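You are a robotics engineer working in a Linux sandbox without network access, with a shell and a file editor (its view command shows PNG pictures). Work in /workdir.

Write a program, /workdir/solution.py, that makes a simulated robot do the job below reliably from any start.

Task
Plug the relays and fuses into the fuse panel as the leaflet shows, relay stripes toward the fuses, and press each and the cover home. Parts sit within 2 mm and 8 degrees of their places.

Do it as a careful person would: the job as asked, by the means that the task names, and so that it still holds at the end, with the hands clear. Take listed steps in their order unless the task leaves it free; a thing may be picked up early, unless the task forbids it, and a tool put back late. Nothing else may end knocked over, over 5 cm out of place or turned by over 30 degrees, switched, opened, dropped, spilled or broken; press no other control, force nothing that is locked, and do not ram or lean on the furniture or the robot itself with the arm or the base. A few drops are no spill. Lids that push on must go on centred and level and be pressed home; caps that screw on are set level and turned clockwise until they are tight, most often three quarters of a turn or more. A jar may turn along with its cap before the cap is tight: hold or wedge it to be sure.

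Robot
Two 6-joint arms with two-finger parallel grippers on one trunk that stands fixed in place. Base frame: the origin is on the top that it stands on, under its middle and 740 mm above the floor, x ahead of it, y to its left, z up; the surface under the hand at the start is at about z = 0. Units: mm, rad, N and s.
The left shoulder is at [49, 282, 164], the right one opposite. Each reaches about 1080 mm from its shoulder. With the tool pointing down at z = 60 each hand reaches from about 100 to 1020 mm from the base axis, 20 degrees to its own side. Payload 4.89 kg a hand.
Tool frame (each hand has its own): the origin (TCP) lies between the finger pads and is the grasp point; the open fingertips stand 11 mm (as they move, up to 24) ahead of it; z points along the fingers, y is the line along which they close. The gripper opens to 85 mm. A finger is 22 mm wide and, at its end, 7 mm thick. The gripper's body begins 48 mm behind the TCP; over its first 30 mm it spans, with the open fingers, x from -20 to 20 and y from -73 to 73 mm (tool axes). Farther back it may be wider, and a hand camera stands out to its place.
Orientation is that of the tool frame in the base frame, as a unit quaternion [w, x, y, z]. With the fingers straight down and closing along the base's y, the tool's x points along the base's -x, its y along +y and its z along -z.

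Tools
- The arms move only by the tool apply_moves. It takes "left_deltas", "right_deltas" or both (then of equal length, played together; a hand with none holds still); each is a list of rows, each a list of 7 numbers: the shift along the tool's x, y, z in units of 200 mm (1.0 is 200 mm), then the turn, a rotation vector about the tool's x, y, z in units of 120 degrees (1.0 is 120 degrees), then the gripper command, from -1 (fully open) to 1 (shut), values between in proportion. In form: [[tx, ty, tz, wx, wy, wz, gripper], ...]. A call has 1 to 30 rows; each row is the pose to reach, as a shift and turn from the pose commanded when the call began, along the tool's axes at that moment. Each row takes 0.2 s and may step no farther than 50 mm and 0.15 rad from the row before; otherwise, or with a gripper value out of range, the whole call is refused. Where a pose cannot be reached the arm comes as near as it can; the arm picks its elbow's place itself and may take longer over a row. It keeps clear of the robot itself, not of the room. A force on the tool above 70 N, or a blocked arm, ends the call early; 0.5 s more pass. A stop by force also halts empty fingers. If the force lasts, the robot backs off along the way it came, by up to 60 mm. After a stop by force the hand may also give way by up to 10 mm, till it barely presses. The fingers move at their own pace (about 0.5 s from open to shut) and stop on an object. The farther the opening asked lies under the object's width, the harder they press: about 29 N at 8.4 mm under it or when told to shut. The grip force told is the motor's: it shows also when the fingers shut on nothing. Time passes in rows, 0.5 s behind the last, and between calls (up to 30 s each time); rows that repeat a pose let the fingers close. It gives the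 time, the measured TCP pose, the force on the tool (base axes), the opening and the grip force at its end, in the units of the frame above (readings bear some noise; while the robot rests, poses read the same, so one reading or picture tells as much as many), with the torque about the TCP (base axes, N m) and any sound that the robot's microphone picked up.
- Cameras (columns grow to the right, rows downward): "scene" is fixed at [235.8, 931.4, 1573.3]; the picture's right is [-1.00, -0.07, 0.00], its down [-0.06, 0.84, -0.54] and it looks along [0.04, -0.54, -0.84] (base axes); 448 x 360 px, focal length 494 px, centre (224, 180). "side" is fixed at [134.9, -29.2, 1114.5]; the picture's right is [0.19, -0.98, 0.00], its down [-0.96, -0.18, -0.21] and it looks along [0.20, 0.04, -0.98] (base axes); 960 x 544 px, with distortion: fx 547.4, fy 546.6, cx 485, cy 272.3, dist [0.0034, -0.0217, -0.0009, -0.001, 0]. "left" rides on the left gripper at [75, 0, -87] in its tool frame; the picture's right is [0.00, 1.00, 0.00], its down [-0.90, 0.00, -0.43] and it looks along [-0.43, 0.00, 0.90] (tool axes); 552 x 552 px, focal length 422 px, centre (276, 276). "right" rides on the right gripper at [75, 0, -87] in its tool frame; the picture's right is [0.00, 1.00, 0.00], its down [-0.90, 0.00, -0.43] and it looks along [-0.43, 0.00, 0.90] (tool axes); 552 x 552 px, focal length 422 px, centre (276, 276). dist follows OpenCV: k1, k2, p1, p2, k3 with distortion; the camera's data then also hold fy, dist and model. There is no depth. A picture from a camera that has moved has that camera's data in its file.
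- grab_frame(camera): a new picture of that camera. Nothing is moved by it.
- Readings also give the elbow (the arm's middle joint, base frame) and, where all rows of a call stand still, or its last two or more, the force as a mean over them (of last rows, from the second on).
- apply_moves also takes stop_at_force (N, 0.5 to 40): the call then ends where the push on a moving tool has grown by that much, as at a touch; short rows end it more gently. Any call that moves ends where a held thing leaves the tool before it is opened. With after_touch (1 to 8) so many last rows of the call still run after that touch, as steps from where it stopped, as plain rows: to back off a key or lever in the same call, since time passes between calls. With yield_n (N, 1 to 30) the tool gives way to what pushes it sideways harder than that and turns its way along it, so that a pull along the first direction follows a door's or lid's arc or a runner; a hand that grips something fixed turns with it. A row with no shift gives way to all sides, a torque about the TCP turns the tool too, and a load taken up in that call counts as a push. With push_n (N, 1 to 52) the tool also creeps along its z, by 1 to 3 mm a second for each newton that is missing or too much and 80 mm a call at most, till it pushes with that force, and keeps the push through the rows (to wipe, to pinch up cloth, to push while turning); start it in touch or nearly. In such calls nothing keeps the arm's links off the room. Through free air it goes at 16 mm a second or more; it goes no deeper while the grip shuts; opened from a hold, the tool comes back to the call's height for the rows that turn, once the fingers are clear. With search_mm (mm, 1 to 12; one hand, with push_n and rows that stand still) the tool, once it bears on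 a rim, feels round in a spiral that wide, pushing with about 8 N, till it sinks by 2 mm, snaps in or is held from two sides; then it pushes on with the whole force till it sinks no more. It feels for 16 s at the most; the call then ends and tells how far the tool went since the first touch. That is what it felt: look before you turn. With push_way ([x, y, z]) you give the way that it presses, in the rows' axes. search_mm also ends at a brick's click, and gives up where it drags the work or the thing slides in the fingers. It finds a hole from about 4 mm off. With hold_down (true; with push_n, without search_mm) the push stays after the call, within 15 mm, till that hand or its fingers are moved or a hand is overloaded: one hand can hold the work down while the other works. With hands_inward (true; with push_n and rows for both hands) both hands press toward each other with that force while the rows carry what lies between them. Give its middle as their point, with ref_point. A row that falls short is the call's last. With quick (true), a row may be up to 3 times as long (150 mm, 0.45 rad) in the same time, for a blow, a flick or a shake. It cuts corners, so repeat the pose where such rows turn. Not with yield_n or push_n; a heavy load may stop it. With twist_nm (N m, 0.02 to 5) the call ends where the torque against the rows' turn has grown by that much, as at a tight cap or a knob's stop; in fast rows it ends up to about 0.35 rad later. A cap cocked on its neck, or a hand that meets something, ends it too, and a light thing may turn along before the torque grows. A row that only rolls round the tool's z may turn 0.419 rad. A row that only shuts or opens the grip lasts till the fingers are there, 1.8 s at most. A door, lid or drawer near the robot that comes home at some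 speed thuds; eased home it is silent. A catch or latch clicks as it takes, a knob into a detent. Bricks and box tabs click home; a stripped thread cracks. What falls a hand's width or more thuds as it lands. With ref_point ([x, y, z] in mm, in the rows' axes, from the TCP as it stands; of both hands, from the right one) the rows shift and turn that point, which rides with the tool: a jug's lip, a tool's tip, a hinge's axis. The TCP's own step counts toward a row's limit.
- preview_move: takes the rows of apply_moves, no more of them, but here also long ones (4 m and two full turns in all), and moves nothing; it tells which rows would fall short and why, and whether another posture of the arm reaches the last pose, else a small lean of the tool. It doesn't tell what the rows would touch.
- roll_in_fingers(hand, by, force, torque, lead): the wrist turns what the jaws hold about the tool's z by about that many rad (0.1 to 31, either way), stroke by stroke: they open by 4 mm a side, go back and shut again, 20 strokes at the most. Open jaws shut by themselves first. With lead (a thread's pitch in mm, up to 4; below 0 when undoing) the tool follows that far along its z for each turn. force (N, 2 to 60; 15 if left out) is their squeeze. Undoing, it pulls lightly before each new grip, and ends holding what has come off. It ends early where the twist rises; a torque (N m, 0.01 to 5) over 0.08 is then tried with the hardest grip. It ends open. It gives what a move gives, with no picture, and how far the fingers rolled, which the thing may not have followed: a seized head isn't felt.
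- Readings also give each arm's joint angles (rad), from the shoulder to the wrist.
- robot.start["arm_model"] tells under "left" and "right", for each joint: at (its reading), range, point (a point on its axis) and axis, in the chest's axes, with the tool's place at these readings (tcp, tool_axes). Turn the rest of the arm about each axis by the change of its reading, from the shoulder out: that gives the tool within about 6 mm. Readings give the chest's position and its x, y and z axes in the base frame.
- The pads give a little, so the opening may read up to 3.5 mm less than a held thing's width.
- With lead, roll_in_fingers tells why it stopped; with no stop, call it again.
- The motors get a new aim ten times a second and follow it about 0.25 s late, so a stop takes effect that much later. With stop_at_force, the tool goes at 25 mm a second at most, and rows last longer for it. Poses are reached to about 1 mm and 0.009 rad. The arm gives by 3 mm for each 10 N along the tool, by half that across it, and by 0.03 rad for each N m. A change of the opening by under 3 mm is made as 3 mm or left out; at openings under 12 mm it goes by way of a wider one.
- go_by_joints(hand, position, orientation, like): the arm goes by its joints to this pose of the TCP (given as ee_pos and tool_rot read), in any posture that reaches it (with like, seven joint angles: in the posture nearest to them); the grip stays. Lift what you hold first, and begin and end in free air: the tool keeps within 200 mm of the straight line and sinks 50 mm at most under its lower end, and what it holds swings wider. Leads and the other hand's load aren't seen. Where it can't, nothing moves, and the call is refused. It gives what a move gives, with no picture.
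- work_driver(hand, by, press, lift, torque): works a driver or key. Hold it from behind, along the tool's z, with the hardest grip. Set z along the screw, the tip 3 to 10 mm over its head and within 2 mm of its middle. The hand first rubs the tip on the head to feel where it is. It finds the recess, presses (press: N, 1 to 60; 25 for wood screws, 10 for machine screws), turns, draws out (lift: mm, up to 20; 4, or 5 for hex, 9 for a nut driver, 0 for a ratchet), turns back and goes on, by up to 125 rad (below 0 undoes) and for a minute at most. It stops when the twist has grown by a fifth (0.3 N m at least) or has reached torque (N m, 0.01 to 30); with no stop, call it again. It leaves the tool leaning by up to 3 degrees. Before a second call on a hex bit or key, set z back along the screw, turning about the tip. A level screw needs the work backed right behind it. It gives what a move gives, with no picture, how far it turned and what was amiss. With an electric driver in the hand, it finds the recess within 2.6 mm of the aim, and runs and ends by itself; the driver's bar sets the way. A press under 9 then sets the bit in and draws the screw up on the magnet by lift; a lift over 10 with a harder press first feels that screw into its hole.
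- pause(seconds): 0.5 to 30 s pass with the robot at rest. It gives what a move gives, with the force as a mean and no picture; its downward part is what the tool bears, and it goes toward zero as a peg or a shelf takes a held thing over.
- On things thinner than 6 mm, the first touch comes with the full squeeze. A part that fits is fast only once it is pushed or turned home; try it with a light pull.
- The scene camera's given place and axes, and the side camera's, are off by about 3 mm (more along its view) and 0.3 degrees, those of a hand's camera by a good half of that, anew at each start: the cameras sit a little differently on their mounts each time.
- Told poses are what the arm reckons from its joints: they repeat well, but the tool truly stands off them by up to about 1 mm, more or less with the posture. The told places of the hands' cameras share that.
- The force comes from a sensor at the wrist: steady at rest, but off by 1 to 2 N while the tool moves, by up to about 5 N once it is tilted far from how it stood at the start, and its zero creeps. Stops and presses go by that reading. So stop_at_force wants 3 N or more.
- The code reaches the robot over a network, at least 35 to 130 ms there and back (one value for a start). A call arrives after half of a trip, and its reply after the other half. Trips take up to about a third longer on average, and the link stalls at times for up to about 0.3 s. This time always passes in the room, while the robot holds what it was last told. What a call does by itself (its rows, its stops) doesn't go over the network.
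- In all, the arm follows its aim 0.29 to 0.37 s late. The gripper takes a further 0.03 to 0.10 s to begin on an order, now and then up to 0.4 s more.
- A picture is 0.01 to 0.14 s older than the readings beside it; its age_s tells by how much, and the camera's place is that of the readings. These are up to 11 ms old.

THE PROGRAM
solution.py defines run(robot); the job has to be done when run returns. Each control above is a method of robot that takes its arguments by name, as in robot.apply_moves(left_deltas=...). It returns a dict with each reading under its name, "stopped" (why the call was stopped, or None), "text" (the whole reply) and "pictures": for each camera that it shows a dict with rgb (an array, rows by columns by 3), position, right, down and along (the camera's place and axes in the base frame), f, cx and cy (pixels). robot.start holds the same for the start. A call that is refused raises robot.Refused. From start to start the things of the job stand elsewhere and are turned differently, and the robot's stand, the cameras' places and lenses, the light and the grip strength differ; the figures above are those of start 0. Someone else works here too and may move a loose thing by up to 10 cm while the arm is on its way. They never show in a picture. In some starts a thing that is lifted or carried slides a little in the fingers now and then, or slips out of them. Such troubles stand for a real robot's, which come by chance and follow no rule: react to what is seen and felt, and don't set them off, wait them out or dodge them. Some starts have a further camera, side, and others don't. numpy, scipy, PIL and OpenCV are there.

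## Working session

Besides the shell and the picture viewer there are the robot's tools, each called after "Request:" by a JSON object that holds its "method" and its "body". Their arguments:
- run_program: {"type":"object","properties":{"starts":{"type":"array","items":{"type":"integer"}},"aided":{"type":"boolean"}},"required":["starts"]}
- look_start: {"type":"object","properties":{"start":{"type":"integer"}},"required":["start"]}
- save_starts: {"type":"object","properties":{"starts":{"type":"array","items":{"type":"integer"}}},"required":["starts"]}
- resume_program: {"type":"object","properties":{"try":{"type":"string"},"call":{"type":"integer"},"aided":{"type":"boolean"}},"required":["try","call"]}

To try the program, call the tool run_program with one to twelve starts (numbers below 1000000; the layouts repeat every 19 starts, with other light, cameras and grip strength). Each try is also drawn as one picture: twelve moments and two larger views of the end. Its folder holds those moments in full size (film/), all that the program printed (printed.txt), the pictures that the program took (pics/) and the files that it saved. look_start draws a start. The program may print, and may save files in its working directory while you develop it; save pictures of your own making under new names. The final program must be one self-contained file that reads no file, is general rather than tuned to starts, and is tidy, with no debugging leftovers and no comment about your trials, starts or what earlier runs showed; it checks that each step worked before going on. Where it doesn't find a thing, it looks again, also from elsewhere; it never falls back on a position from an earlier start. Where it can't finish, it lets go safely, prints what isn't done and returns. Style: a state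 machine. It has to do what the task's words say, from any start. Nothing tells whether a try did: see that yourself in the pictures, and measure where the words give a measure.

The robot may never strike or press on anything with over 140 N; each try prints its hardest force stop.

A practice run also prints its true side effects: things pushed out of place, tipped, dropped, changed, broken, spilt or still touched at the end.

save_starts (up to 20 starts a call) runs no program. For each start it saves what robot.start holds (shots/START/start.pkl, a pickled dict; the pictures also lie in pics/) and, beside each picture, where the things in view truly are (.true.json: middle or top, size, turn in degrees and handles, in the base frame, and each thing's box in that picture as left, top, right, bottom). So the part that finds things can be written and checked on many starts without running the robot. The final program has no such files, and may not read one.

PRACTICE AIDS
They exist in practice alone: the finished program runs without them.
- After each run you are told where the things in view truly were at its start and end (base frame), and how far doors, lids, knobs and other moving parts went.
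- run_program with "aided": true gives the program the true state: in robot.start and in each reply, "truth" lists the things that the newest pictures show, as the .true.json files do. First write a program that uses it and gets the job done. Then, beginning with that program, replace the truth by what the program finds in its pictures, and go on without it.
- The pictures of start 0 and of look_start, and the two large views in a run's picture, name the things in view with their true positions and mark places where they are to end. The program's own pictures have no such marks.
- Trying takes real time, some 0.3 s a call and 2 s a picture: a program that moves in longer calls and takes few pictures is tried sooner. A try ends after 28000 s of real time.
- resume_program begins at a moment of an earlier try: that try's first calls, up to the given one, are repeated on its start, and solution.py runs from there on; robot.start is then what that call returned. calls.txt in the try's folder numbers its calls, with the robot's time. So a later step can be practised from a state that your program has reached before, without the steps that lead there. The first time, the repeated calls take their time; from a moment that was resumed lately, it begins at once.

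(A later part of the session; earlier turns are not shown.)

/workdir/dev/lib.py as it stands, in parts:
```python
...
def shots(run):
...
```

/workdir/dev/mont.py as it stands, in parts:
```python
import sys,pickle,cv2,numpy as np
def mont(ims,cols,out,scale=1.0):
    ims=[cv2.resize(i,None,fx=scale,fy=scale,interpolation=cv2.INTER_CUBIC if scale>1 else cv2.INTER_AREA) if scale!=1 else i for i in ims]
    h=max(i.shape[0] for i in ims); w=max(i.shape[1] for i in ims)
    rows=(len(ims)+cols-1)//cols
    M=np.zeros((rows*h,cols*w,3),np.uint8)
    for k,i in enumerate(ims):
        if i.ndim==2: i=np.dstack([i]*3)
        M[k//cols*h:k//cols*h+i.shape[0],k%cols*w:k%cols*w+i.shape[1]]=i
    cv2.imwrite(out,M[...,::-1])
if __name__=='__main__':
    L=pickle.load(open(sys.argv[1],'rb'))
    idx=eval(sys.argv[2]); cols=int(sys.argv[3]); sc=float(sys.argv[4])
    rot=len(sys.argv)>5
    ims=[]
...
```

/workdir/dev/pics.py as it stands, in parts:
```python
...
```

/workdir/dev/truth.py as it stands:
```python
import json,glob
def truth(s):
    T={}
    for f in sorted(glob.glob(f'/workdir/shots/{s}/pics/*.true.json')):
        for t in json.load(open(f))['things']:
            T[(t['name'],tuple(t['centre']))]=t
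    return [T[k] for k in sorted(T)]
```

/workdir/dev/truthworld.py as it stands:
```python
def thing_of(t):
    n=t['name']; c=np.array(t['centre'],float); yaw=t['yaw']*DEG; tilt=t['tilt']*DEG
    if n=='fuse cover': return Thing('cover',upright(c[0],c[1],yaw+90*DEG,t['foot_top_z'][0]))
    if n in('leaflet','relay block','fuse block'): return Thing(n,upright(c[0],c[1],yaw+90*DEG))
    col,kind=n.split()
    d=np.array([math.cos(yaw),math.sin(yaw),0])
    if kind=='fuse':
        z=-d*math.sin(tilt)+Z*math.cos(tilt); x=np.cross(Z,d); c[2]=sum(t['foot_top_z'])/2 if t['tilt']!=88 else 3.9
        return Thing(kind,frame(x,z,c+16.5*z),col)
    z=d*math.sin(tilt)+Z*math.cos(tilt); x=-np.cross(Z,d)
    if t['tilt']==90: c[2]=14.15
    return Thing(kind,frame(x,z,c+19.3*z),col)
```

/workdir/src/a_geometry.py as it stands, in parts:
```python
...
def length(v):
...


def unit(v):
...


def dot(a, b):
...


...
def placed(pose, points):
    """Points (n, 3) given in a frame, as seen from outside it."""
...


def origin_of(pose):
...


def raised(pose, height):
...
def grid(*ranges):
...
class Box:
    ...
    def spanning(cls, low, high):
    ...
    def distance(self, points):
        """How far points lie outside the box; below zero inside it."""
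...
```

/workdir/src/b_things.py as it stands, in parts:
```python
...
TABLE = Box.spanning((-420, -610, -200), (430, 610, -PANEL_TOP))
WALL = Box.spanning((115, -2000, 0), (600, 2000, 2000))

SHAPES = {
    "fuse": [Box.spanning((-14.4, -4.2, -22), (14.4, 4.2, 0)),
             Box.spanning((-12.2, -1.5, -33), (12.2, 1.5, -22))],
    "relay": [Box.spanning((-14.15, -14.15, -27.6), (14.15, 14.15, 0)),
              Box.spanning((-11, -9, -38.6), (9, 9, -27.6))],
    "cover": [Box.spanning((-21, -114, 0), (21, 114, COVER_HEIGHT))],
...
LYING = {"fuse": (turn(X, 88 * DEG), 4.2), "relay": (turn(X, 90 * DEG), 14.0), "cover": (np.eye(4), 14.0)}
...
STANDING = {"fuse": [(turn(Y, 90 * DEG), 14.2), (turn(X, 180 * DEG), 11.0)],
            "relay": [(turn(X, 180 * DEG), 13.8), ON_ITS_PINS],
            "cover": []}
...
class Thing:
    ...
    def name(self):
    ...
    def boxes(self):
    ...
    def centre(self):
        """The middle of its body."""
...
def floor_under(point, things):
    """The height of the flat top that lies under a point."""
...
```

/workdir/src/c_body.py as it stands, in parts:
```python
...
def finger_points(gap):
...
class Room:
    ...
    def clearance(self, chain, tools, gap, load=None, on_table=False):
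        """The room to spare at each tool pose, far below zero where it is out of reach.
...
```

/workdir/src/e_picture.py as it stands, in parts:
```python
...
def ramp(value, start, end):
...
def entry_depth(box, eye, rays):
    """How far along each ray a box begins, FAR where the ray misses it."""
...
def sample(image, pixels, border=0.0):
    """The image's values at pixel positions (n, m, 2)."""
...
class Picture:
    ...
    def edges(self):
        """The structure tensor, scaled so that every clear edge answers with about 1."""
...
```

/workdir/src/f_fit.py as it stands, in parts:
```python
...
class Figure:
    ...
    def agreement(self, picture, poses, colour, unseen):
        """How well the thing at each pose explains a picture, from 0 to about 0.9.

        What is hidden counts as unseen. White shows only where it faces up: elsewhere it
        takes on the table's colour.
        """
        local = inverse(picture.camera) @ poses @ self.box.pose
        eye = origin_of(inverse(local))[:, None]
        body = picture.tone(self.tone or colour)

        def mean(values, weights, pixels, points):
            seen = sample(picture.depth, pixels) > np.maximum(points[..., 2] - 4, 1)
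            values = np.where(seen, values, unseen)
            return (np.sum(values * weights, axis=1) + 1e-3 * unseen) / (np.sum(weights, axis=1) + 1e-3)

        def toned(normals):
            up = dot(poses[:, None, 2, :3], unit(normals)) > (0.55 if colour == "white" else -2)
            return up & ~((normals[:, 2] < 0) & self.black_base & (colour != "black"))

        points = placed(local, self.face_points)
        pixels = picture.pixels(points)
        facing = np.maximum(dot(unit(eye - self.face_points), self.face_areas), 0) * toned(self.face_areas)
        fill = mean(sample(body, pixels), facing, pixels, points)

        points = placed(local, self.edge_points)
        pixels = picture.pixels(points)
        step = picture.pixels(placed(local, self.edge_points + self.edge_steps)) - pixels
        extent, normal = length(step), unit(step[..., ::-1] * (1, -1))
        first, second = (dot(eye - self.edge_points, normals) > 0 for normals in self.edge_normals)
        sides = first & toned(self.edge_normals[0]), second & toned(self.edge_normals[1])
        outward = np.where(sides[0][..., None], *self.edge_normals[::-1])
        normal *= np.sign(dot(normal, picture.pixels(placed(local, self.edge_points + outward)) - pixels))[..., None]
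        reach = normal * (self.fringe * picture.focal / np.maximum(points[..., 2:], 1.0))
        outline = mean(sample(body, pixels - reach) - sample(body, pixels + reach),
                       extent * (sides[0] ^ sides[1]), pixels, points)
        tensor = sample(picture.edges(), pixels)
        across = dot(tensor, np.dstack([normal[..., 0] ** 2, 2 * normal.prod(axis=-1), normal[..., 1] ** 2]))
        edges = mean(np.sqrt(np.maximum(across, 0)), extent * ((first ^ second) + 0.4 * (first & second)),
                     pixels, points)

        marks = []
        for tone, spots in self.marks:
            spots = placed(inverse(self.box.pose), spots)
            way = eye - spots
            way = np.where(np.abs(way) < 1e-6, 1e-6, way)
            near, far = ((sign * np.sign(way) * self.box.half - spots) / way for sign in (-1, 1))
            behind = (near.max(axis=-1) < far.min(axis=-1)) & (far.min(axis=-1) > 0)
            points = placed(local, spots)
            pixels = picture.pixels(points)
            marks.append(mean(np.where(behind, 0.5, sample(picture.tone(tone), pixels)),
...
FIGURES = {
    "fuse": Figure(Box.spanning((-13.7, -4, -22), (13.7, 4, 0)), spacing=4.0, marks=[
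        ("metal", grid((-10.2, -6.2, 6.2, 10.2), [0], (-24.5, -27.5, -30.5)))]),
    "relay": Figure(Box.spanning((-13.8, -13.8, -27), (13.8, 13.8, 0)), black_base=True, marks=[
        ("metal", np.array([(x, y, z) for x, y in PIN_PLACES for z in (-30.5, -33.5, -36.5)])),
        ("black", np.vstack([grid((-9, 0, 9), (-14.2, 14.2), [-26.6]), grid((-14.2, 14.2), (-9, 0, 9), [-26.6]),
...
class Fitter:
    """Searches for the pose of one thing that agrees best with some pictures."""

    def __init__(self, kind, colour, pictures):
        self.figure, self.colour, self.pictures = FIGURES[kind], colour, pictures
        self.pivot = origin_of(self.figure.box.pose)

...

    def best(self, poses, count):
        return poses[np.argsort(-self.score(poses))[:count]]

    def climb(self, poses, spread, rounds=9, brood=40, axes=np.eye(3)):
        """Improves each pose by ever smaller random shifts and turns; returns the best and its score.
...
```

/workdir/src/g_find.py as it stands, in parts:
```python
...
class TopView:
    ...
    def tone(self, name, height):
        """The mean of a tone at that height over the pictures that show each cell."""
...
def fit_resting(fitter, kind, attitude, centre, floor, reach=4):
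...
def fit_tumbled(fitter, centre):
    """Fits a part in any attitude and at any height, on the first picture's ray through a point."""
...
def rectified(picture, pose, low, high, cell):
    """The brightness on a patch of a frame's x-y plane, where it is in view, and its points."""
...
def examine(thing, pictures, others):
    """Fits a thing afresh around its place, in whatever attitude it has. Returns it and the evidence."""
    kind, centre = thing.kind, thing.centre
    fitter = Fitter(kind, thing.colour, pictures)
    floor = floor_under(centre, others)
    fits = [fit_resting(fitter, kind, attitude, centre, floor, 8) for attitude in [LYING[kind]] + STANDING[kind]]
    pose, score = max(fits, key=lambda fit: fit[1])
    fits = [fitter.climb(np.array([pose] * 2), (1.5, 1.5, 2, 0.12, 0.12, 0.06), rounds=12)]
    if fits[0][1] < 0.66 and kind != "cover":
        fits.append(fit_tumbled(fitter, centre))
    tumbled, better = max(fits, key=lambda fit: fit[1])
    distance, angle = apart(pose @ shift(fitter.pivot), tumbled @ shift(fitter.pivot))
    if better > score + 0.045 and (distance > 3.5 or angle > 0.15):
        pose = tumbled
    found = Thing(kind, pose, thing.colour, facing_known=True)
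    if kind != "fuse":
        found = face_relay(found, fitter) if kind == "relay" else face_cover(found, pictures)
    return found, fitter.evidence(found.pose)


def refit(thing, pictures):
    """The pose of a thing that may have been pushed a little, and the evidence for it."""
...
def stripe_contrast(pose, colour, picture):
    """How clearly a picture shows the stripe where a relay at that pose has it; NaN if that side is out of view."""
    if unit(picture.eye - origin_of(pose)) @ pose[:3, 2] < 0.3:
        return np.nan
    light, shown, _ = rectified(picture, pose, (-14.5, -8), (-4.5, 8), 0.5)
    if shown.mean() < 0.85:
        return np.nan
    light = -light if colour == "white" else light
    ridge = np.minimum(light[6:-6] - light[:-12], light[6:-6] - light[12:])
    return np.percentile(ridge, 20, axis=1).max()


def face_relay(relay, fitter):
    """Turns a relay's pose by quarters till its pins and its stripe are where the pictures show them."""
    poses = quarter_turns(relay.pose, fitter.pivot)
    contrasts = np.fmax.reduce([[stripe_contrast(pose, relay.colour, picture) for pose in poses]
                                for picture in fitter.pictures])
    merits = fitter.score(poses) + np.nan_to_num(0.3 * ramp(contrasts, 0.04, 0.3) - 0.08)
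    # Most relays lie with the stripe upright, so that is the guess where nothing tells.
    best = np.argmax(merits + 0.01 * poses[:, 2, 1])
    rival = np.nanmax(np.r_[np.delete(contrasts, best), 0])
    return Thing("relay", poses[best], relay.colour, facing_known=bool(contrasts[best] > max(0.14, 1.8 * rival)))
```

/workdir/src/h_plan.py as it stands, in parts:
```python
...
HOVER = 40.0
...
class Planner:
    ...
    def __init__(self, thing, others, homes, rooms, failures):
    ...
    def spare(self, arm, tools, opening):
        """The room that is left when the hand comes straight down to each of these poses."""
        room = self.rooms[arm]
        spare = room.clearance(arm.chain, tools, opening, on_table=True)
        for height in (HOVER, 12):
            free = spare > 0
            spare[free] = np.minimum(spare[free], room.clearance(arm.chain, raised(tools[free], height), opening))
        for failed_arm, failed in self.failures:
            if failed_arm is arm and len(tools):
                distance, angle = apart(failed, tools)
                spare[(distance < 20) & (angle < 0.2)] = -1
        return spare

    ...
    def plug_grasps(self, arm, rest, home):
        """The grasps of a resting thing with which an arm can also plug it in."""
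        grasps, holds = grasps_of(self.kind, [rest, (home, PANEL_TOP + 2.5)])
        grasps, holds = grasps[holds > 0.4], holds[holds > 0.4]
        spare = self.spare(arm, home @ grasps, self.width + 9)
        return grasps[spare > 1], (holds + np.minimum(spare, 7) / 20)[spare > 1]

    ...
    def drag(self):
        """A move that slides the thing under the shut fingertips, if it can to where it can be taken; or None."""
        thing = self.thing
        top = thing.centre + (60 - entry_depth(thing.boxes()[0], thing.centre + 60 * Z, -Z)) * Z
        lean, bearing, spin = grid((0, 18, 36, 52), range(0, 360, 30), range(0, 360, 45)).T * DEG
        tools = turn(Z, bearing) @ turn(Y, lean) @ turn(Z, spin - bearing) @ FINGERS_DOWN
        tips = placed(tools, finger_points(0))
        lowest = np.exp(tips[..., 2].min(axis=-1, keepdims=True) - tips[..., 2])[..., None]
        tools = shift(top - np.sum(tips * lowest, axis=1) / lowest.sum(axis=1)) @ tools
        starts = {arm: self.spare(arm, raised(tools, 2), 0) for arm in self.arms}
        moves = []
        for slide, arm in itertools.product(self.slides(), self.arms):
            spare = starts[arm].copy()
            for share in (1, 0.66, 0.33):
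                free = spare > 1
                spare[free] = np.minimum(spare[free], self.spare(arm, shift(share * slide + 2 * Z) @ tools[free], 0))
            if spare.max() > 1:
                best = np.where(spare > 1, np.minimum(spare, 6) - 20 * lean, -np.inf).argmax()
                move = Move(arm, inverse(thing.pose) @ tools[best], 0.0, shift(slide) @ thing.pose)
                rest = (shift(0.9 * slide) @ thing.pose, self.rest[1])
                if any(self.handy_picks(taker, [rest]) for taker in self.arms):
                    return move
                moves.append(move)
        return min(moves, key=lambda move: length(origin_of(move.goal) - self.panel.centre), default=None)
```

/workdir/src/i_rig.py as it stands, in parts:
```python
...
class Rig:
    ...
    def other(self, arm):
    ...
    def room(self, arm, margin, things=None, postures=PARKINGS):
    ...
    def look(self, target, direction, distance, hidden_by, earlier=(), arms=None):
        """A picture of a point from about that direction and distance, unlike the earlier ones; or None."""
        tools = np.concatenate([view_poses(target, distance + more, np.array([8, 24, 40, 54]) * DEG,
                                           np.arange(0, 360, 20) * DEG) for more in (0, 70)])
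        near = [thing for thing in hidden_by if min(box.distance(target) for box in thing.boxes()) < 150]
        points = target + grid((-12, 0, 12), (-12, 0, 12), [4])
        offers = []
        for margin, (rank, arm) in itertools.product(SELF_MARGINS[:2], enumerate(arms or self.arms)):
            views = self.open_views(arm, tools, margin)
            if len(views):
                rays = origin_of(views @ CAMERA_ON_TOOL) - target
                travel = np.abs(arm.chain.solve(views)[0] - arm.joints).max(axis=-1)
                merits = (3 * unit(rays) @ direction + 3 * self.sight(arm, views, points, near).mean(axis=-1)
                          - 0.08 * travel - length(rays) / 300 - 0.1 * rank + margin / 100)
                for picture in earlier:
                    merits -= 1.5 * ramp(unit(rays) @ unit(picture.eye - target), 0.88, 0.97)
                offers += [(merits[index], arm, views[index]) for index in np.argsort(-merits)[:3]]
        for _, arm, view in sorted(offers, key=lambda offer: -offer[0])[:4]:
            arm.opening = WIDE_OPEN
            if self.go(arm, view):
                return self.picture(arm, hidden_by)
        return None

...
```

```bash
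cd /workdir; python3 dev/pics.py 200 6 "015_start3:46,47,68,69,70,71,72,73,74,76,83,87" 2>&1 | tail -3
```

```text
(no output)
```

View /workdir/work/m.png

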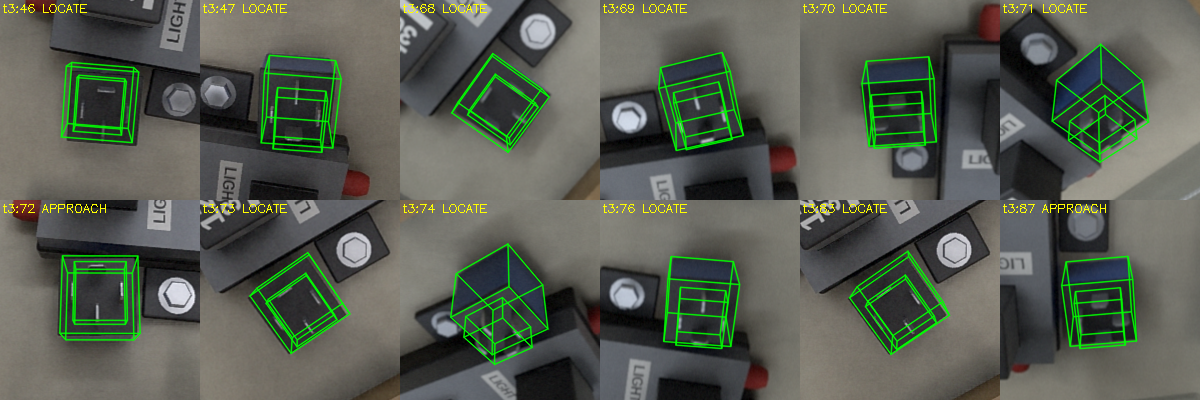

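```bash
cd /workdir; for s in 0 1 3; do awk '/move /{m=$2" "$5} /^PLUG_IN/{printf "\n%s %s: ",$2,m} / off /{s=$0; sub(/.* off /,"",s); gsub(/ +/," ",s); printf "%s ",s} /^PRESS/{p=1} /^LOCATE/{p=0} p&&/stop/{s=$0; sub(/ *#[0-9]+ . /,"",s); sub(/F .*gap 0.0/,"",s); gsub(/ +/," ",s); printf "| %s",s}' runs/015_start$s/log.txt | cut -c1-200; done; python3 - <<'E'
exec(open('/workdir/dev/lib.py').read())
for s in (10,13,18,3): print([t for t in truth(s) if t['name'].split()[-1] in('fuse','relay') and t['tilt'] not in (88,90)])
E
```

```text
0 right 30: [ 0.2 -0.3 8.6] [-0.4 -0.3 3.8] | [404.8 36.6 76.7] 28 stop heard: snap
1 left 55: [-0. -0.5 5.6] [-0. -0.6 5.6] [-0.2 -0.9 4.5] | [405.3 -58.7 77.2] 28 stop heard: snap
2 left 60: [-0.6 -0.8 6.6] [-0.5 -0.7 6.4] [-0.6 -0.8 5.2] | [405.3 -10.5 77.2] 28 stop heard: snap
3 right 30: [-0. 0. 4.1] [-0. 0. 3.7] | [ 404.2 -155.7 76.6] 28 stop heard: snap
4 right 35: [-0. -0.5 10.7] [ 0.4 1.5 11.9] [-0.2 -0.5 6.7] [-0.3 -0.3 6.4] [-0. -0.5 5.4] | [ 404.5 -107.7 76.6] 28 stop heard: snap
5 left 53: [-0.2 -0.4 8.7] [-0.4 -0.3 8.4] [ 0.2 1.7 11.8] [-0.5 -1.5 8.3] [-0.6 -1.5 7.8] [-0.1 -1. 4.6] | [340.6 8.7 71.7] 28 stop heard: snap
6 right 38: [ 0. -0.4 8.1] [ 0. -0.1 7.8] [ 0.2 -0.6 3.6] | [ 340.9 -126.3 71.1] 28 stop heard: snap
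7 right 48: [ 0.3 -0.2 7.5] [ 0.3 -0.2 6. ] [ 0. -0.1 4.4] | [339.5 35.8 71.1] 28 stop heard: snap
8 right 53: [ 0.1 -0.3 6.6] [0.2 0.2 5.1] [0.2 0.2 4.1] | [340.2 -45. 70.9] 28 stop heard: snap
9 right 38: [0.5 0.3 9. ] [0.5 0.3 8.9] [-0.3 1.2 6.4] [-0.2 1.1 6.2] [0.2 0.8 5. ] | [340.2 -72.2 71.1] 28 stop heard: snap
10 right 28: [ 0.3 -0.4 7. ] [-0.1 -0.4 5.5] [ 0.7 -0.8 4.3] | [ 340.3 -153.5 71.1] 28 stop heard: snap
11 right 48: [ 0.2 -0.2 5.9] [ 0.1 -0.3 5.9] [ 0.3 -0.5 5.5] | [339.7 -18.5 70.9] 28 stop heard: snap
12 left 43: [-0.4 0.2 11.7] [ 0.9 1.5 11.6] [-0.3 -1.7 8.5] [-0.6 -2.2 7.1] [-0.6 -1.9 6.9] [ 1.5 0. 11.2] [-1.6 0. 11.6] [ 0.6 2.5 11.2] [-0.2 -3.1 6.8] [-0.3 -2.9 6.6] [-0.3 -2.6 6.1] | [340.9 -99.1
13 left 0: [0.1 0.2 0.8] | [340.9 -58.3 78.3] 28 stop heard: snap

0 left 60: [ 0.2 -0.1 11.8] [-0.6 1.5 10.7] [-0.6 -0.6 10.7] [ 2.1 -1.1 11.7] [-1.5 0.5 5.7] [-1.5 0.5 5.4] [-1.2 0.2 4.8] | [405.7 136. 76.7] 28 stop heard: snap
1 right 30: [-0.6 0.1 2.9] | [404.2 39.7 76.7] 28 stop heard: snap
2 left 55: [ 0.1 -0.4 11.6] [-0.5 1.4 11.3] [-1.2 -0.5 9.3] [-1.3 -0.3 5.9] [-1.1 -0.5 4.5] | [405.8 88.4 76.9] 28 stop heard: snap
3 left 60: [-0.9 0.2 6.2] [-0.9 0.1 6.1] [-0.9 0. 5.1] | [405.5 -55.4 76.6] 28 stop heard: snap
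4 right 50: [-0.5 -0.3 7. ] [-0.4 -0.2 6.6] [-0.2 -0.2 5.6] | [404.1 -7.8 76.7] 28 stop heard: snap
5 right 53: [-0.7 -0. 8.5] [-0.6 -0.2 8.4] [-0.4 0.8 8.5] [-0.3 1. 8.6] [-0.3 -0.4 9.8] [ 1.8 -0.6 11.1] [-1.3 -0.3 6.1] [-1. -0.3 5.4] [-1. -0.5 4.9] | [340.9 108.1 71.2] 28 stop heard: snap
6 right 28: [-0.4 0.2 7.6] [-0.2 0.2 6.3] [-0.3 -0.2 5.4] | [340.3 -26.6 70.9] 28 stop heard: snap
7 left 33: [-0.4 -0.3 10.3] [ 0.5 1.5 12.5] [-0.2 -0.7 10.7] [ 2.2 -0.5 12.5] [-1.5 -0.3 6.4] [-1.6 -0.3 6.3] [-1.1 -0.3 4.5] | [341.7 134.5 71.2] 28 stop heard: snap
8 left 53: [-0.5 -0.1 9.5] [-0.6 0.1 9. ] [ 1.2 0.9 11.1] [-0.8 -0.7 9.1] [-0.9 -0.9 8.7] [ 2.1 -0.1 11. ] [-1.3 0.4 7.8] [-1.4 0.2 6.1] [-1.6 0.7 5.1] | [341.5 53.6 71.1] 28 stop heard: snap
9 right 53: [-0.5 -0.2 9.3] [-0.6 -0.1 7.3] [-0.5 -0.3 5.7] | [340.9 27. 70.9] 28 stop heard: snap
10 right 28: [-0.3 -0.4 9.3] [-0.5 -0. 7.7] [-0.1 0.3 6.3] | [340.7 -53.3 71.2] 28 stop heard: snap
11 left 48: [-0.3 -0.3 9.6] [ 0.8 1.5 12.4] [-0.7 -1.7 8.5] [-0.7 -1.8 8.5] [ 1.6 0. 11.9] [-1. -0. 7.8] [-0.7 -0.2 6.7] [-0.8 -0.2 5.8] | [341. 80.5 71. ] 28 stop heard: snap
12 left 38: [-0.5 0.1 9.5] [-0.5 -0. 9.3] [ 0.1 1. 10.3] [ 0.1 -0.3 10.1] [ 1.5 -0.1 11.7] [-0.9 -0.3 6.4] [-1. 0.1 6.4] [-0.9 -0.1 5.9] | [341.5 -0.7 71.1] 28 stop heard: snap
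13 left 0: [-0.9 0.3 2.9] [-0.9 0.1 1.1] | [340.7 40.2 77.5] 28 stop heard: snap

0 right 30: [0.1 0.6 4.9] [-0.1 0.5 4.9] [-0.1 0. 4.5] | [354.6 -14.6 77.1] 28 stop heard: snap
1 right 30: [0.1 0.7 5.5] [0. 0.5 5.2] [0.2 0.2 4. ] | [ 353.9 -110.5 76.9] 28 stop heard: snap
2 right 30: [0.1 0.7 8.2] [0.1 0.4 8. ] [0.1 0.5 6.7] [-0.1 1.4 9.9] [-0.2 -1.7 11.1] [ 1.7 0.3 11. ] [-1.3 -0.1 10.2] [-0.2 3.1 11. ] [ 0.4 -2. 11.1] [0.2 0.9 8.8] [0. 0.9 8.9] [-0.8 -1.6 10.9] [-1.6
2 right 50: [0.2 0.4 5.7] [0.2 0.7 5.3] [0.4 0.3 4.7] | [354.3 -62.4 76.8] 28 stop heard: snap
[{'name': 'orange fuse', 'centre': [349.0, -108.0, 8.0], 'size': [9.0, 29.0, 33.0], 'yaw': -117.0, 'tilt': 104, 'foot_top_z': [0.0, 17.0], 'box': [568, 300, 593, 325]}]
[{'name': 'white relay', 'centre': [471.0, 358.0, 29.0], 'size': [28.0, 28.0, 38.0], 'yaw': 141.0, 'tilt': 0, 'foot_top_z': [10.0, 48.0], 'box': [342, 207, 369, 236]}]
[{'name': 'black relay', 'centre': [381.0, 192.0, 20.0], 'size': [28.0, 28.0, 38.0], 'yaw': 62.0, 'tilt': 113, 'foot_top_z': [0.0, 41.0], 'box': [491, 346, 505, 367]}]
[{'name': 'blue relay', 'centre': [352.0, 35.0, 19.0], 'size': [28.0, 28.0, 38.0], 'yaw': 6.0, 'tilt': 180, 'foot_top_z': [0.0, 38.0], 'box': [522, 256, 539, 276]}]
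```

```bash
cd /workdir; python3 - <<'E'
exec(open('/workdir/dev/lib.py').read())
S,pic=shots('015_start3'); last=None
for i,s in enumerate(S):
    t=[(t['centre'],t['yaw'],t['tilt']) for t in s['truth'] or [] if t['name']=='blue relay' and abs(t['centre'][1]+63)<10 and abs(t['centre'][0]-354)<10]
    if t and t!=last: print(i,s['state'],s['call'],t); last=t
E
grep -n -E "^ +#|FAIL" runs/015_start3/log.txt | tail -8
```

```text
39 CARRY 146 [([354.0, -63.0, 74.0], -90.0, 0)]
44 CARRY 210 [([354.0, -62.0, 74.0], -90.0, 1)]
45 PRESS 223 [([354.0, -62.0, 34.0], -90.0, 0)]
73:      #187 r [354.4 -86.8  61.1] F [-2.5  0.6 -0.1] gap 28.1 8 stop off [ 0.3 -3.2 11.2]
76:      #193 r [226.1 -17.8  34.7] F [-1.6 -0.1  1.3] gap 28.1 4 stop 
87:      #212 r [354.3 -81.6  59. ] F [-1.8  0.3 -2. ] gap 28.1 8 stop off [0.2 0.4 5.7]
88:      #213 r [354.3 -81.3  58.8] F [-1.6  1.1 -1.2] gap 28.1 8 stop off [0.2 0.7 5.3]
89:      #214 r [354.5 -81.7  58. ] F [-1.5 -0.4 -1.3] gap 28.1 13 stop off [0.4 0.3 4.7]
91:      #220 r [354.3 -62.4  76.8] F [ 0.6 -0.9  1.8] gap 0.0 28 stop  heard: snap
142:      #327 l [351.5  33.9  61.9] F [-0.1  0.4  0.1] gap 0.0 5 stop 
143:      #328 l [351.6  33.8  61.9] F [-0.3  0.1  0.3] gap 0.0 3.5 stop 
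```

```bash
cd /workdir; python3 - <<'E'
exec(open('/workdir/dev/lib.py').read())
S,pic=shots('015_start3'); last=None
for i,s in enumerate(S):
    t=[(t['name'],t['centre'],t['yaw'],t['tilt']) for t in s['truth'] or [] if 'relay' in t['name'] and 25<t['centre'][2]<40 and abs(t['centre'][0]-354)<10 and t['centre'][2]!=34]
    if t and t!=last: print(i,s['state'],s['call'],t); last=t
print(len(S))
E
ls runs/015_start3; tail -3 runs/015_start3/calls.txt | cut -c1-300; sed -n 325,331p runs/015_start3/calls.txt | cut -c1-200
```

```text
40 CARRY 191 [('black relay', [353.0, -109.0, 36.0], -90.0, 5)]
166
calls.txt
film
film.png
log.txt
pics
printed.txt
shots.pkl
solution.py
504 1279.6 s grab_frame
505 1295.0 s apply_moves
506 1298.6 s apply_moves
325 805.4 s grab_frame
326 807.5 s apply_moves
327 809.7 s apply_moves
328 810.9 s apply_moves
329 812.2 s apply_moves
330 815.1 s apply_moves
331 815.2 s grab_frame
```

```bash
cd /workdir; python3 - <<'E'
p='src/f_fit.py'; s=open(p).read()
old=s[s.index('        body = picture.tone(self.tone or colour)'):s.index('        tensor = sample(picture.edges(), pixels)')]
new='''        body = picture.tone(self.tone or colour)

        def mean(values, weights, pixels, points):
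            seen = sample(picture.depth, pixels) > np.maximum(points[..., 2] - 4, 1)
            values = np.where(seen, values, unseen)
            return (np.sum(values * weights, axis=1) + 1e-3 * unseen) / (np.sum(weights, axis=1) + 1e-3)

        def paint(normals):
            """For faces with these normals: 2 for the body's tone, 1 for black and 0 for neither."""
            up = dot(poses[:, None, 2, :3], unit(normals)) > (0.55 if colour == "white" else -2)
            return np.where((normals[:, 2] < 0) & self.black_base & (colour != "black"), 1, 2 * up)

        def match(paints, pixels):
            values = sample(body, pixels)
            return np.where(paints == 1, sample(picture.tone("black"), pixels), values) if self.black_base else values

        points = placed(local, self.face_points)
        pixels, paints = picture.pixels(points), paint(self.face_areas)
        facing = np.maximum(dot(unit(eye - self.face_points), self.face_areas), 0) * (paints > 0)
        fill = mean(match(paints, pixels), facing, pixels, points)

        points = placed(local, self.edge_points)
        pixels = picture.pixels(points)
        step = picture.pixels(placed(local, self.edge_points + self.edge_steps)) - pixels
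        extent, normal = length(step), unit(step[..., ::-1] * (1, -1))
        first, second = (dot(eye - self.edge_points, normals) > 0 for normals in self.edge_normals)
        sides = first * paint(self.edge_normals[0]), second * paint(self.edge_normals[1])
        outward = np.where((sides[0] > sides[1])[..., None], *self.edge_normals[::-1])
        normal *= np.sign(dot(normal, picture.pixels(placed(local, self.edge_points + outward)) - pixels))[..., None]
        reach = normal * (self.fringe * picture.focal / np.maximum(points[..., 2:], 1.0))
        paints = np.maximum(*sides)
        outline = mean(match(paints, pixels - reach) - match(paints, pixels + reach),
                       extent * (sides[0] != sides[1]), pixels, points)
'''
s=s.replace(old,new)
old=s[s.index('    def __init__(self, kind, colour, pictures):'):s.index('    def best(self')]
new='''    def __init__(self, kind, colour, pictures, supports=()):
        self.figure, self.colour, self.pictures = FIGURES[kind], colour, pictures
        self.shape, self.supports = SHAPES[kind], supports
        self.pivot = origin_of(self.figure.box.pose)

    def score(self, poses, unseen=0.4):
        chunks = np.array_split(poses, 1 + len(poses) // 1500)
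        scores = np.concatenate([np.mean([self.figure.agreement(picture, chunk, self.colour, unseen)
                                          for picture in self.pictures], axis=0) for chunk in chunks])
        return scores - 0.012 * self.unrest(poses) if self.supports else scores

    def unrest(self, poses):
        """By how much each pose floats above its supports or sinks into them. Pins may stand in holes."""
        body, pins = (placed(poses @ box.pose, grid(*[(-1, 0, 1)] * 3) * box.half) for box in self.shape)
        body_gaps, pin_gaps = (np.min([box.distance(points).min(axis=-1) for box in self.supports], axis=0)
                               for points in (body, pins))
        sunk = -np.minimum(body_gaps, pins[..., 2].min(axis=-1))
        return np.maximum(np.maximum(sunk, np.minimum(body_gaps, pin_gaps)) - 1.5, 0)

'''
s=s.replace(old,new)
open(p,'w').write(s)

p='src/g_find.py'; s=open(p).read()
s=s.replace('''    fitter = Fitter(kind, thing.colour, pictures)
    floor = floor_under(centre, others)
    fits = [fit_resting(fitter, kind, attitude, centre, floor, 8) for attitude in [LYING[kind]] + STANDING[kind]]
    pose, score = max(fits, key=lambda fit: fit[1])
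    fits = [fitter.climb(np.array([pose] * 2), (1.5, 1.5, 2, 0.12, 0.12, 0.06), rounds=12)]
    if fits[0][1] < 0.66 and kind != "cover":
        fits.append(fit_tumbled(fitter, centre))
''','''    supports = [GROUND] + [box for other in others for box in other.boxes() if box.distance(centre) < 60]
    fitter = Fitter(kind, thing.colour, pictures, () if kind == "cover" else supports)
    floor = floor_under(centre, others)
    fits = [fit_resting(fitter, kind, attitude, centre, floor, 8) for attitude in [LYING[kind]] + STANDING[kind]]
    pose, score = max(fits, key=lambda fit: fit[1])
    fits = [fitter.climb(np.array([pose, pose, thing.pose]), (1.5, 1.5, 2, 0.12, 0.12, 0.06), rounds=12)]
    if fits[0][1] < 0.66 and kind != "cover":
        fits.append(fit_tumbled(fitter, centre))
''')
s=s.replace('''    light, shown, _ = rectified(picture, pose, (-14.5, -8), (-4.5, 8), 0.5)
    if shown.mean() < 0.85:
        return np.nan
    light = -light if colour == "white" else light
    ridge = np.minimum(light[6:-6] - light[:-12], light[6:-6] - light[12:])
    return np.percentile(ridge, 20, axis=1).max()
''','''    light, shown, _ = rectified(picture, pose, (-14.5, -8), (10, 8), 0.5)
    if shown[:21].mean() < 0.85:
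        return np.nan
    light = -light if colour == "white" else light
    ridge = np.minimum(light[6:15] - light[:9], light[6:15] - light[12:21])
    lettering = np.median(np.ptp(light[24:], axis=1))
    return min(np.percentile(ridge, 20, axis=1).max(), 2 * lettering)
''')
s=s.replace('''    merits = fitter.score(poses) + np.nan_to_num(0.3 * ramp(contrasts, 0.04, 0.3) - 0.08)
''','''    scores = fitter.score(poses)
    contrasts[scores < scores.max() - 0.12] = np.nan
    merits = scores + np.nan_to_num(0.3 * ramp(contrasts, 0.04, 0.3) - 0.08)
''')
s=s.replace('\n\n\n\n\n# ---','\n\n\n# ---')
open(p,'w').write(s.rstrip('\n')+'\n\n\n')

p='src/b_things.py'; s=open(p).read()
s=s.replace('WALL = Box','GROUND = Box.spanning((-2000, -2000, -200), (2000, 2000, 0))\nWALL = Box')
open(p,'w').write(s)

p='src/h_plan.py'; s=open(p).read()
s=s.replace('''        room = self.rooms[arm]
        spare = room.clearance(arm.chain, tools, opening, on_table=True)
        for height in (HOVER, 12):
            free = spare > 0
            spare[free] = np.minimum(spare[free], room.clearance(arm.chain, raised(tools[free], height), opening))
''','''        room, shut = self.rooms[arm], finger_points(self.width) if opening else None
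        spare = room.clearance(arm.chain, tools, opening, shut, on_table=True)
        for height in (HOVER, 12):
            free = spare > 0
            spare[free] = np.minimum(spare[free], room.clearance(arm.chain, raised(tools[free], height), opening, shut))
''')
s=s.replace('''        return grasps[spare > 1], (holds + np.minimum(spare, 7) / 20)[spare > 1]''','''        return grasps[spare > 2], (holds + np.minimum(spare, 7) / 20)[spare > 2]''')
s=s.replace('''        top = thing.centre + (60 - entry_depth(thing.boxes()[0], thing.centre + 60 * Z, -Z)) * Z
''','''        top = thing.centre + (60 - min(entry_depth(box, thing.centre + 60 * Z, -Z) for box in thing.boxes())) * Z
''')
open(p,'w').write(s)

p='src/i_rig.py'; s=open(p).read()
s=s.replace('''                    merits -= 1.5 * ramp(unit(rays) @ unit(picture.eye - target), 0.88, 0.97)
                offers += [(merits[index], arm, views[index]) for index in np.argsort(-merits)[:3]]
''','''                    likeness = unit(rays) @ unit(picture.eye - target)
                    merits -= np.where(likeness > 0.99, np.inf, 1.5 * ramp(likeness, 0.88, 0.97))
                offers += [(merits[index], arm, views[index]) for index in np.argsort(-merits)[:3]
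                           if np.isfinite(merits[index])]
''')
open(p,'w').write(s)
E
cat dev/evalclose.py; (OMP_NUM_THREADS=1 python3 dev/evalclose.py "(0,1,2,3,4,5)" > /tmp/p1.txt 2>&1 &) ; OMP_NUM_THREADS=1 python3 dev/evalclose.py "(6,8,9,10,12,13,18)"; sleep 10; cat /tmp/p1.txt
```

```text
exec(open('/workdir/dev/lib.py').read())
for s in eval(sys.argv[1]):
    D=load(s); things=pickle.load(open(f'work/things{s}.pkl','rb')); T=[thing_of(t) for t in D['truth']]
    panel=[t for t in things if t.kind=='panel'][0]; err={}; out=[]; t0=time.time()
    for h in('left','right'):
        P=[D['pic'](i) for i,l in enumerate(D['log']) if l['tag']=='panel' and l['cam']==h]
        r=measure_panel(P,panel.pose)
        if r is None: out.append(f'{h} BA failed {len(P)}'); err[h]=np.zeros(6); continue
        err[h]=r[1]; out.append(f"{h[0]}{[len(sight_slots(p,panel.pose)[0]) for p in P]}{r[0][:2,3].round(1)}{heading(r[0][:3,0])/DEG:.2f} e{length(r[1][:3]):.1f}")
    print(s,f'{time.time()-t0:.0f}s',end=''); out=[]; es=[]; t0=time.time()
    for i,l in enumerate(D['log']):
        if not l['tag'].startswith('near'): continue
        idx=[i]+([i+1] if i+1<len(D['log']) and D['log'][i+1]['tag'].startswith('oblique') else [])
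        P=[D['pic'](j) for j in idx]
        for p in P: p.camera=nudged(p.told,err[l['cam']])
        name=l['tag'][5:]
        if name=='cover': continue
        u=min([t for t in T if t.name==name],key=lambda t:length(P[0].project(t.centre[None])[0][0]-276))
        th=min([t for t in things if t.name==name],key=lambda t:length(t.centre-u.centre))
        others=[t for t in things if t is not th]
        for p in P: p.hide(others)
        n,ev=examine(th,P,others); pose=n.pose
        e=n.centre-u.centre; a=np.arccos(np.clip(pose[:3,2]@u.pose[:3,2],-1,1))/DEG
        roll=''
        if th.kind=='relay':
            roll='?' if not n.facing_known else f'{np.arccos(np.clip(pose[:3,0]@u.pose[:3,0],-1,1))/DEG:.0f}'
        es.append((length(e),a,ev))
        if length(e)>2 or a>4 or ev<0.6 or (roll and (roll=='?' or int(roll)>8)): out.append(f"{name}:e{e.round(1)} a{a:.0f} s{ev:.2f} r{roll} n{len(P)};")
    print('   med',np.median(es,0),f'{time.time()-t0:.0f}s',*out,flush=True)
6 2s   med [0.78 0.59 0.78] 12s black relay:e[ 0.5 -0.  -0.2] a1 s0.58 r1 n2; blue relay:e[ 1.2  1.1 -0.2] a1 s0.79 r? n2;
8 2s   med [1.38 0.6  0.78] 10s
9 2s   med [0.85 0.36 0.79] 10s
10 1s   med [1.55 0.71 0.82] 9s orange fuse:e[ -4.3 -10.4  -0.7] a156 s0.84 r n2; blue relay:e[-1.3 -0.3 -0.2] a0 s0.80 r? n1; white relay:e[-1.7 -1.2 -0.2] a2 s0.68 r? n1;
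12 1s   med [1.32 1.2  0.78] 10s green fuse:e[-1.4 -0.3 17.3] a114 s0.17 r n2; white relay:e[-2.3 -0.1 -0.2] a0 s0.75 r? n1;
13 1s   med [0.98 0.19 0.82] 9s white relay:e[0.1 1.2 0.2] a0 s0.78 r180 n2;
18 1s   med [0.95 0.76 0.77] 11s green fuse:e[-1.4  1.4  0.1] a0 s0.77 r n2; black relay:e[ 0.  -2.6  3.7] a19 s0.60 r? n2;
0 2s   med [0.61 0.36 0.8 ] 11s black relay:e[ 0.2  2.4 -0.2] a0 s0.73 r0 n2;
1 2s   med [0.81 0.54 0.81] 10s black relay:e[ 2.4 -0.1 -0.2] a3 s0.69 r? n1;
2 2s   med [0.93 0.98 0.81] 10s white relay:e[ 2.2 -0.8 -0.2] a1 s0.75 r1 n2; black relay:e[ 0.7 -0.9 -0.7] a2 s0.58 r2 n2;
3 1s   med [1.12 0.34 0.82] 10s blue relay:e[-1.  -1.3  0.3] a0 s0.64 r? n2;
4 1s   med [0.9  0.83 0.81] 9s blue relay:e[ 0.7  1.1 -0.2] a1 s0.82 r? n1;
5 1s   med [0.84 0.61 0.8 ] 9s
```

```bash
cd /workdir; cat > dev/reexam.py <<'E'
exec(open('/workdir/dev/lib.py').read())
# reexam.py run:i,j,k ...  replays examine on these pictures
for a in sys.argv[1:]:
    run,idx=a.split(':'); S,pic=shots(run); idx=eval(f'[{idx}]'); s=S[idx[0]]
    part=Thing(*s['part']); others=[Thing(*t) for t in s['things']]; P=[]; found=part
    tr=[t for i in idx for t in S[i]['truth'] or [] if t['name']==part.name.replace('cover','fuse cover')]
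    tr=min(tr,key=lambda t:length(np.array(t['centre'])-part.centre)) if tr else None
    print(a,part.name,part.centre.round(),'true',tr and (thing_of(tr).centre.round(1),(10*thing_of(tr).pose[:3,2]).round(),tr['tilt']))
    for i in idx:
        if S[i]['state']!='LOCATE':
            pose,ev=refit(found,[pic(i)]); print('   refit',i,(origin_of(pose)-origin_of(found.pose)).round(1),'%.2f'%ev); continue
        P.append(pic(i)); found,ev=examine(found,P,others)
        print('   ',i,found.centre.round(1),(10*found.pose[:3,2]).round(),(10*found.pose[:3,0]).round(),'%.2f'%ev,found.facing_known)
E
OMP_NUM_THREADS=1 python3 dev/reexam.py 015_start3:46,47 015_start3:50,51,52 015_start3:68,69,70,71,72 015_start3:93,94 015_start1:30,31,32,33,34  015_start1:35,36,37,38,39 
```

```text
015_start3:46,47 blue relay [355.  33.  14.] true (array([352. ,  35. ,  13.5]), array([  0.,   0., -10.]), 180)
    46 [352.5  34.1  13.8] [  0.   0. -10.] [-1. 10.  0.] 0.69 False
    47 [352.4  33.9  13.8] [  0.   0. -10.] [  1. -10.   0.] 0.66 False
015_start3:50,51,52 blue relay [289. -92.  40.] true (array([354. , -62. ,  39.5]), array([ 0.,  0., 10.]), 0)
    50 [284.  -87.6  41.5] [ -1.   1. -10.] [  0. -10.  -1.] 0.52 False
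    51 [284.9 -80.5  39.8] [ -0.  -0. -10.] [ 7. -7.  0.] 0.42 False
    52 [293.5 -82.1  39.8] [  0.   0. -10.] [10.  1.  0.] 0.42 False
015_start3:68,69,70,71,72 blue relay [352.  33.  14.] true (array([352. ,  35. ,  13.5]), array([  0.,   0., -10.]), 180)
    68 [351.3  33.7  13.8] [  0.   0. -10.] [-1. 10.  0.] 0.64 False
    69 [351.5  33.7  13.8] [ -0.  -0. -10.] [  1. -10.   0.] 0.66 False
    70 [351.3  33.7  13.8] [ -0.  -0. -10.] [  1. -10.   0.] 0.67 False
    71 [351.4  33.8  13.8] [ -0.  -0. -10.] [  1. -10.   0.] 0.67 False
   refit 72 [ 1.5 -1.2  0. ] 0.59
015_start3:93,94 blue relay [351.  34.  14.] true (array([353. ,  35. ,  13.5]), array([  0.,   0., -10.]), 180)
    93 [352.7  34.7  14.6] [  0.   1. -10.] [-1. 10.  0.] 0.74 False
    94 [352.3  33.7  13.8] [  0.   0. -10.] [-1. 10.  0.] 0.56 False
015_start1:30,31,32,33,34 black relay [206. 413.  14.] true (array([204. , 413.4,  14.2]), array([-5., -8.,  0.]), 90)
    30 [206.6 412.9  14. ] [-6. -8.  0.] [ 8. -6.  0.] 0.71 False
    31 [206.2 413.1  14. ] [-6. -8.  0.] [ 0.  0. 10.] 0.69 False
    32 [206.1 413.3  14. ] [-6. -8.  0.] [ 0.  0. 10.] 0.68 False
    33 [206.2 413.2  14. ] [-5. -9.  0.] [ 0.  0. 10.] 0.67 False
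   refit 34 [-0.6 -0.1  0. ] 0.72
015_start1:35,36,37,38,39 black relay [206. 413.  14.] true (array([201.2, 411.2,  14.2]), array([-5., -9.,  0.]), 90)
    35 [203.8 410.7  14. ] [-5. -9.  0.] [ 9. -5.  0.] 0.69 False
    36 [203.9 410.6  14. ] [-5. -9.  0.] [ 0.  0. 10.] 0.68 False
    37 [203.9 410.6  14. ] [-5. -9.  0.] [ 0.  0. 10.] 0.68 False
    38 [203.9 410.8  14. ] [-5. -9.  0.] [ 0.  0. 10.] 0.65 False
   refit 39 [-1.1 -0.4  0. ] 0.63
```

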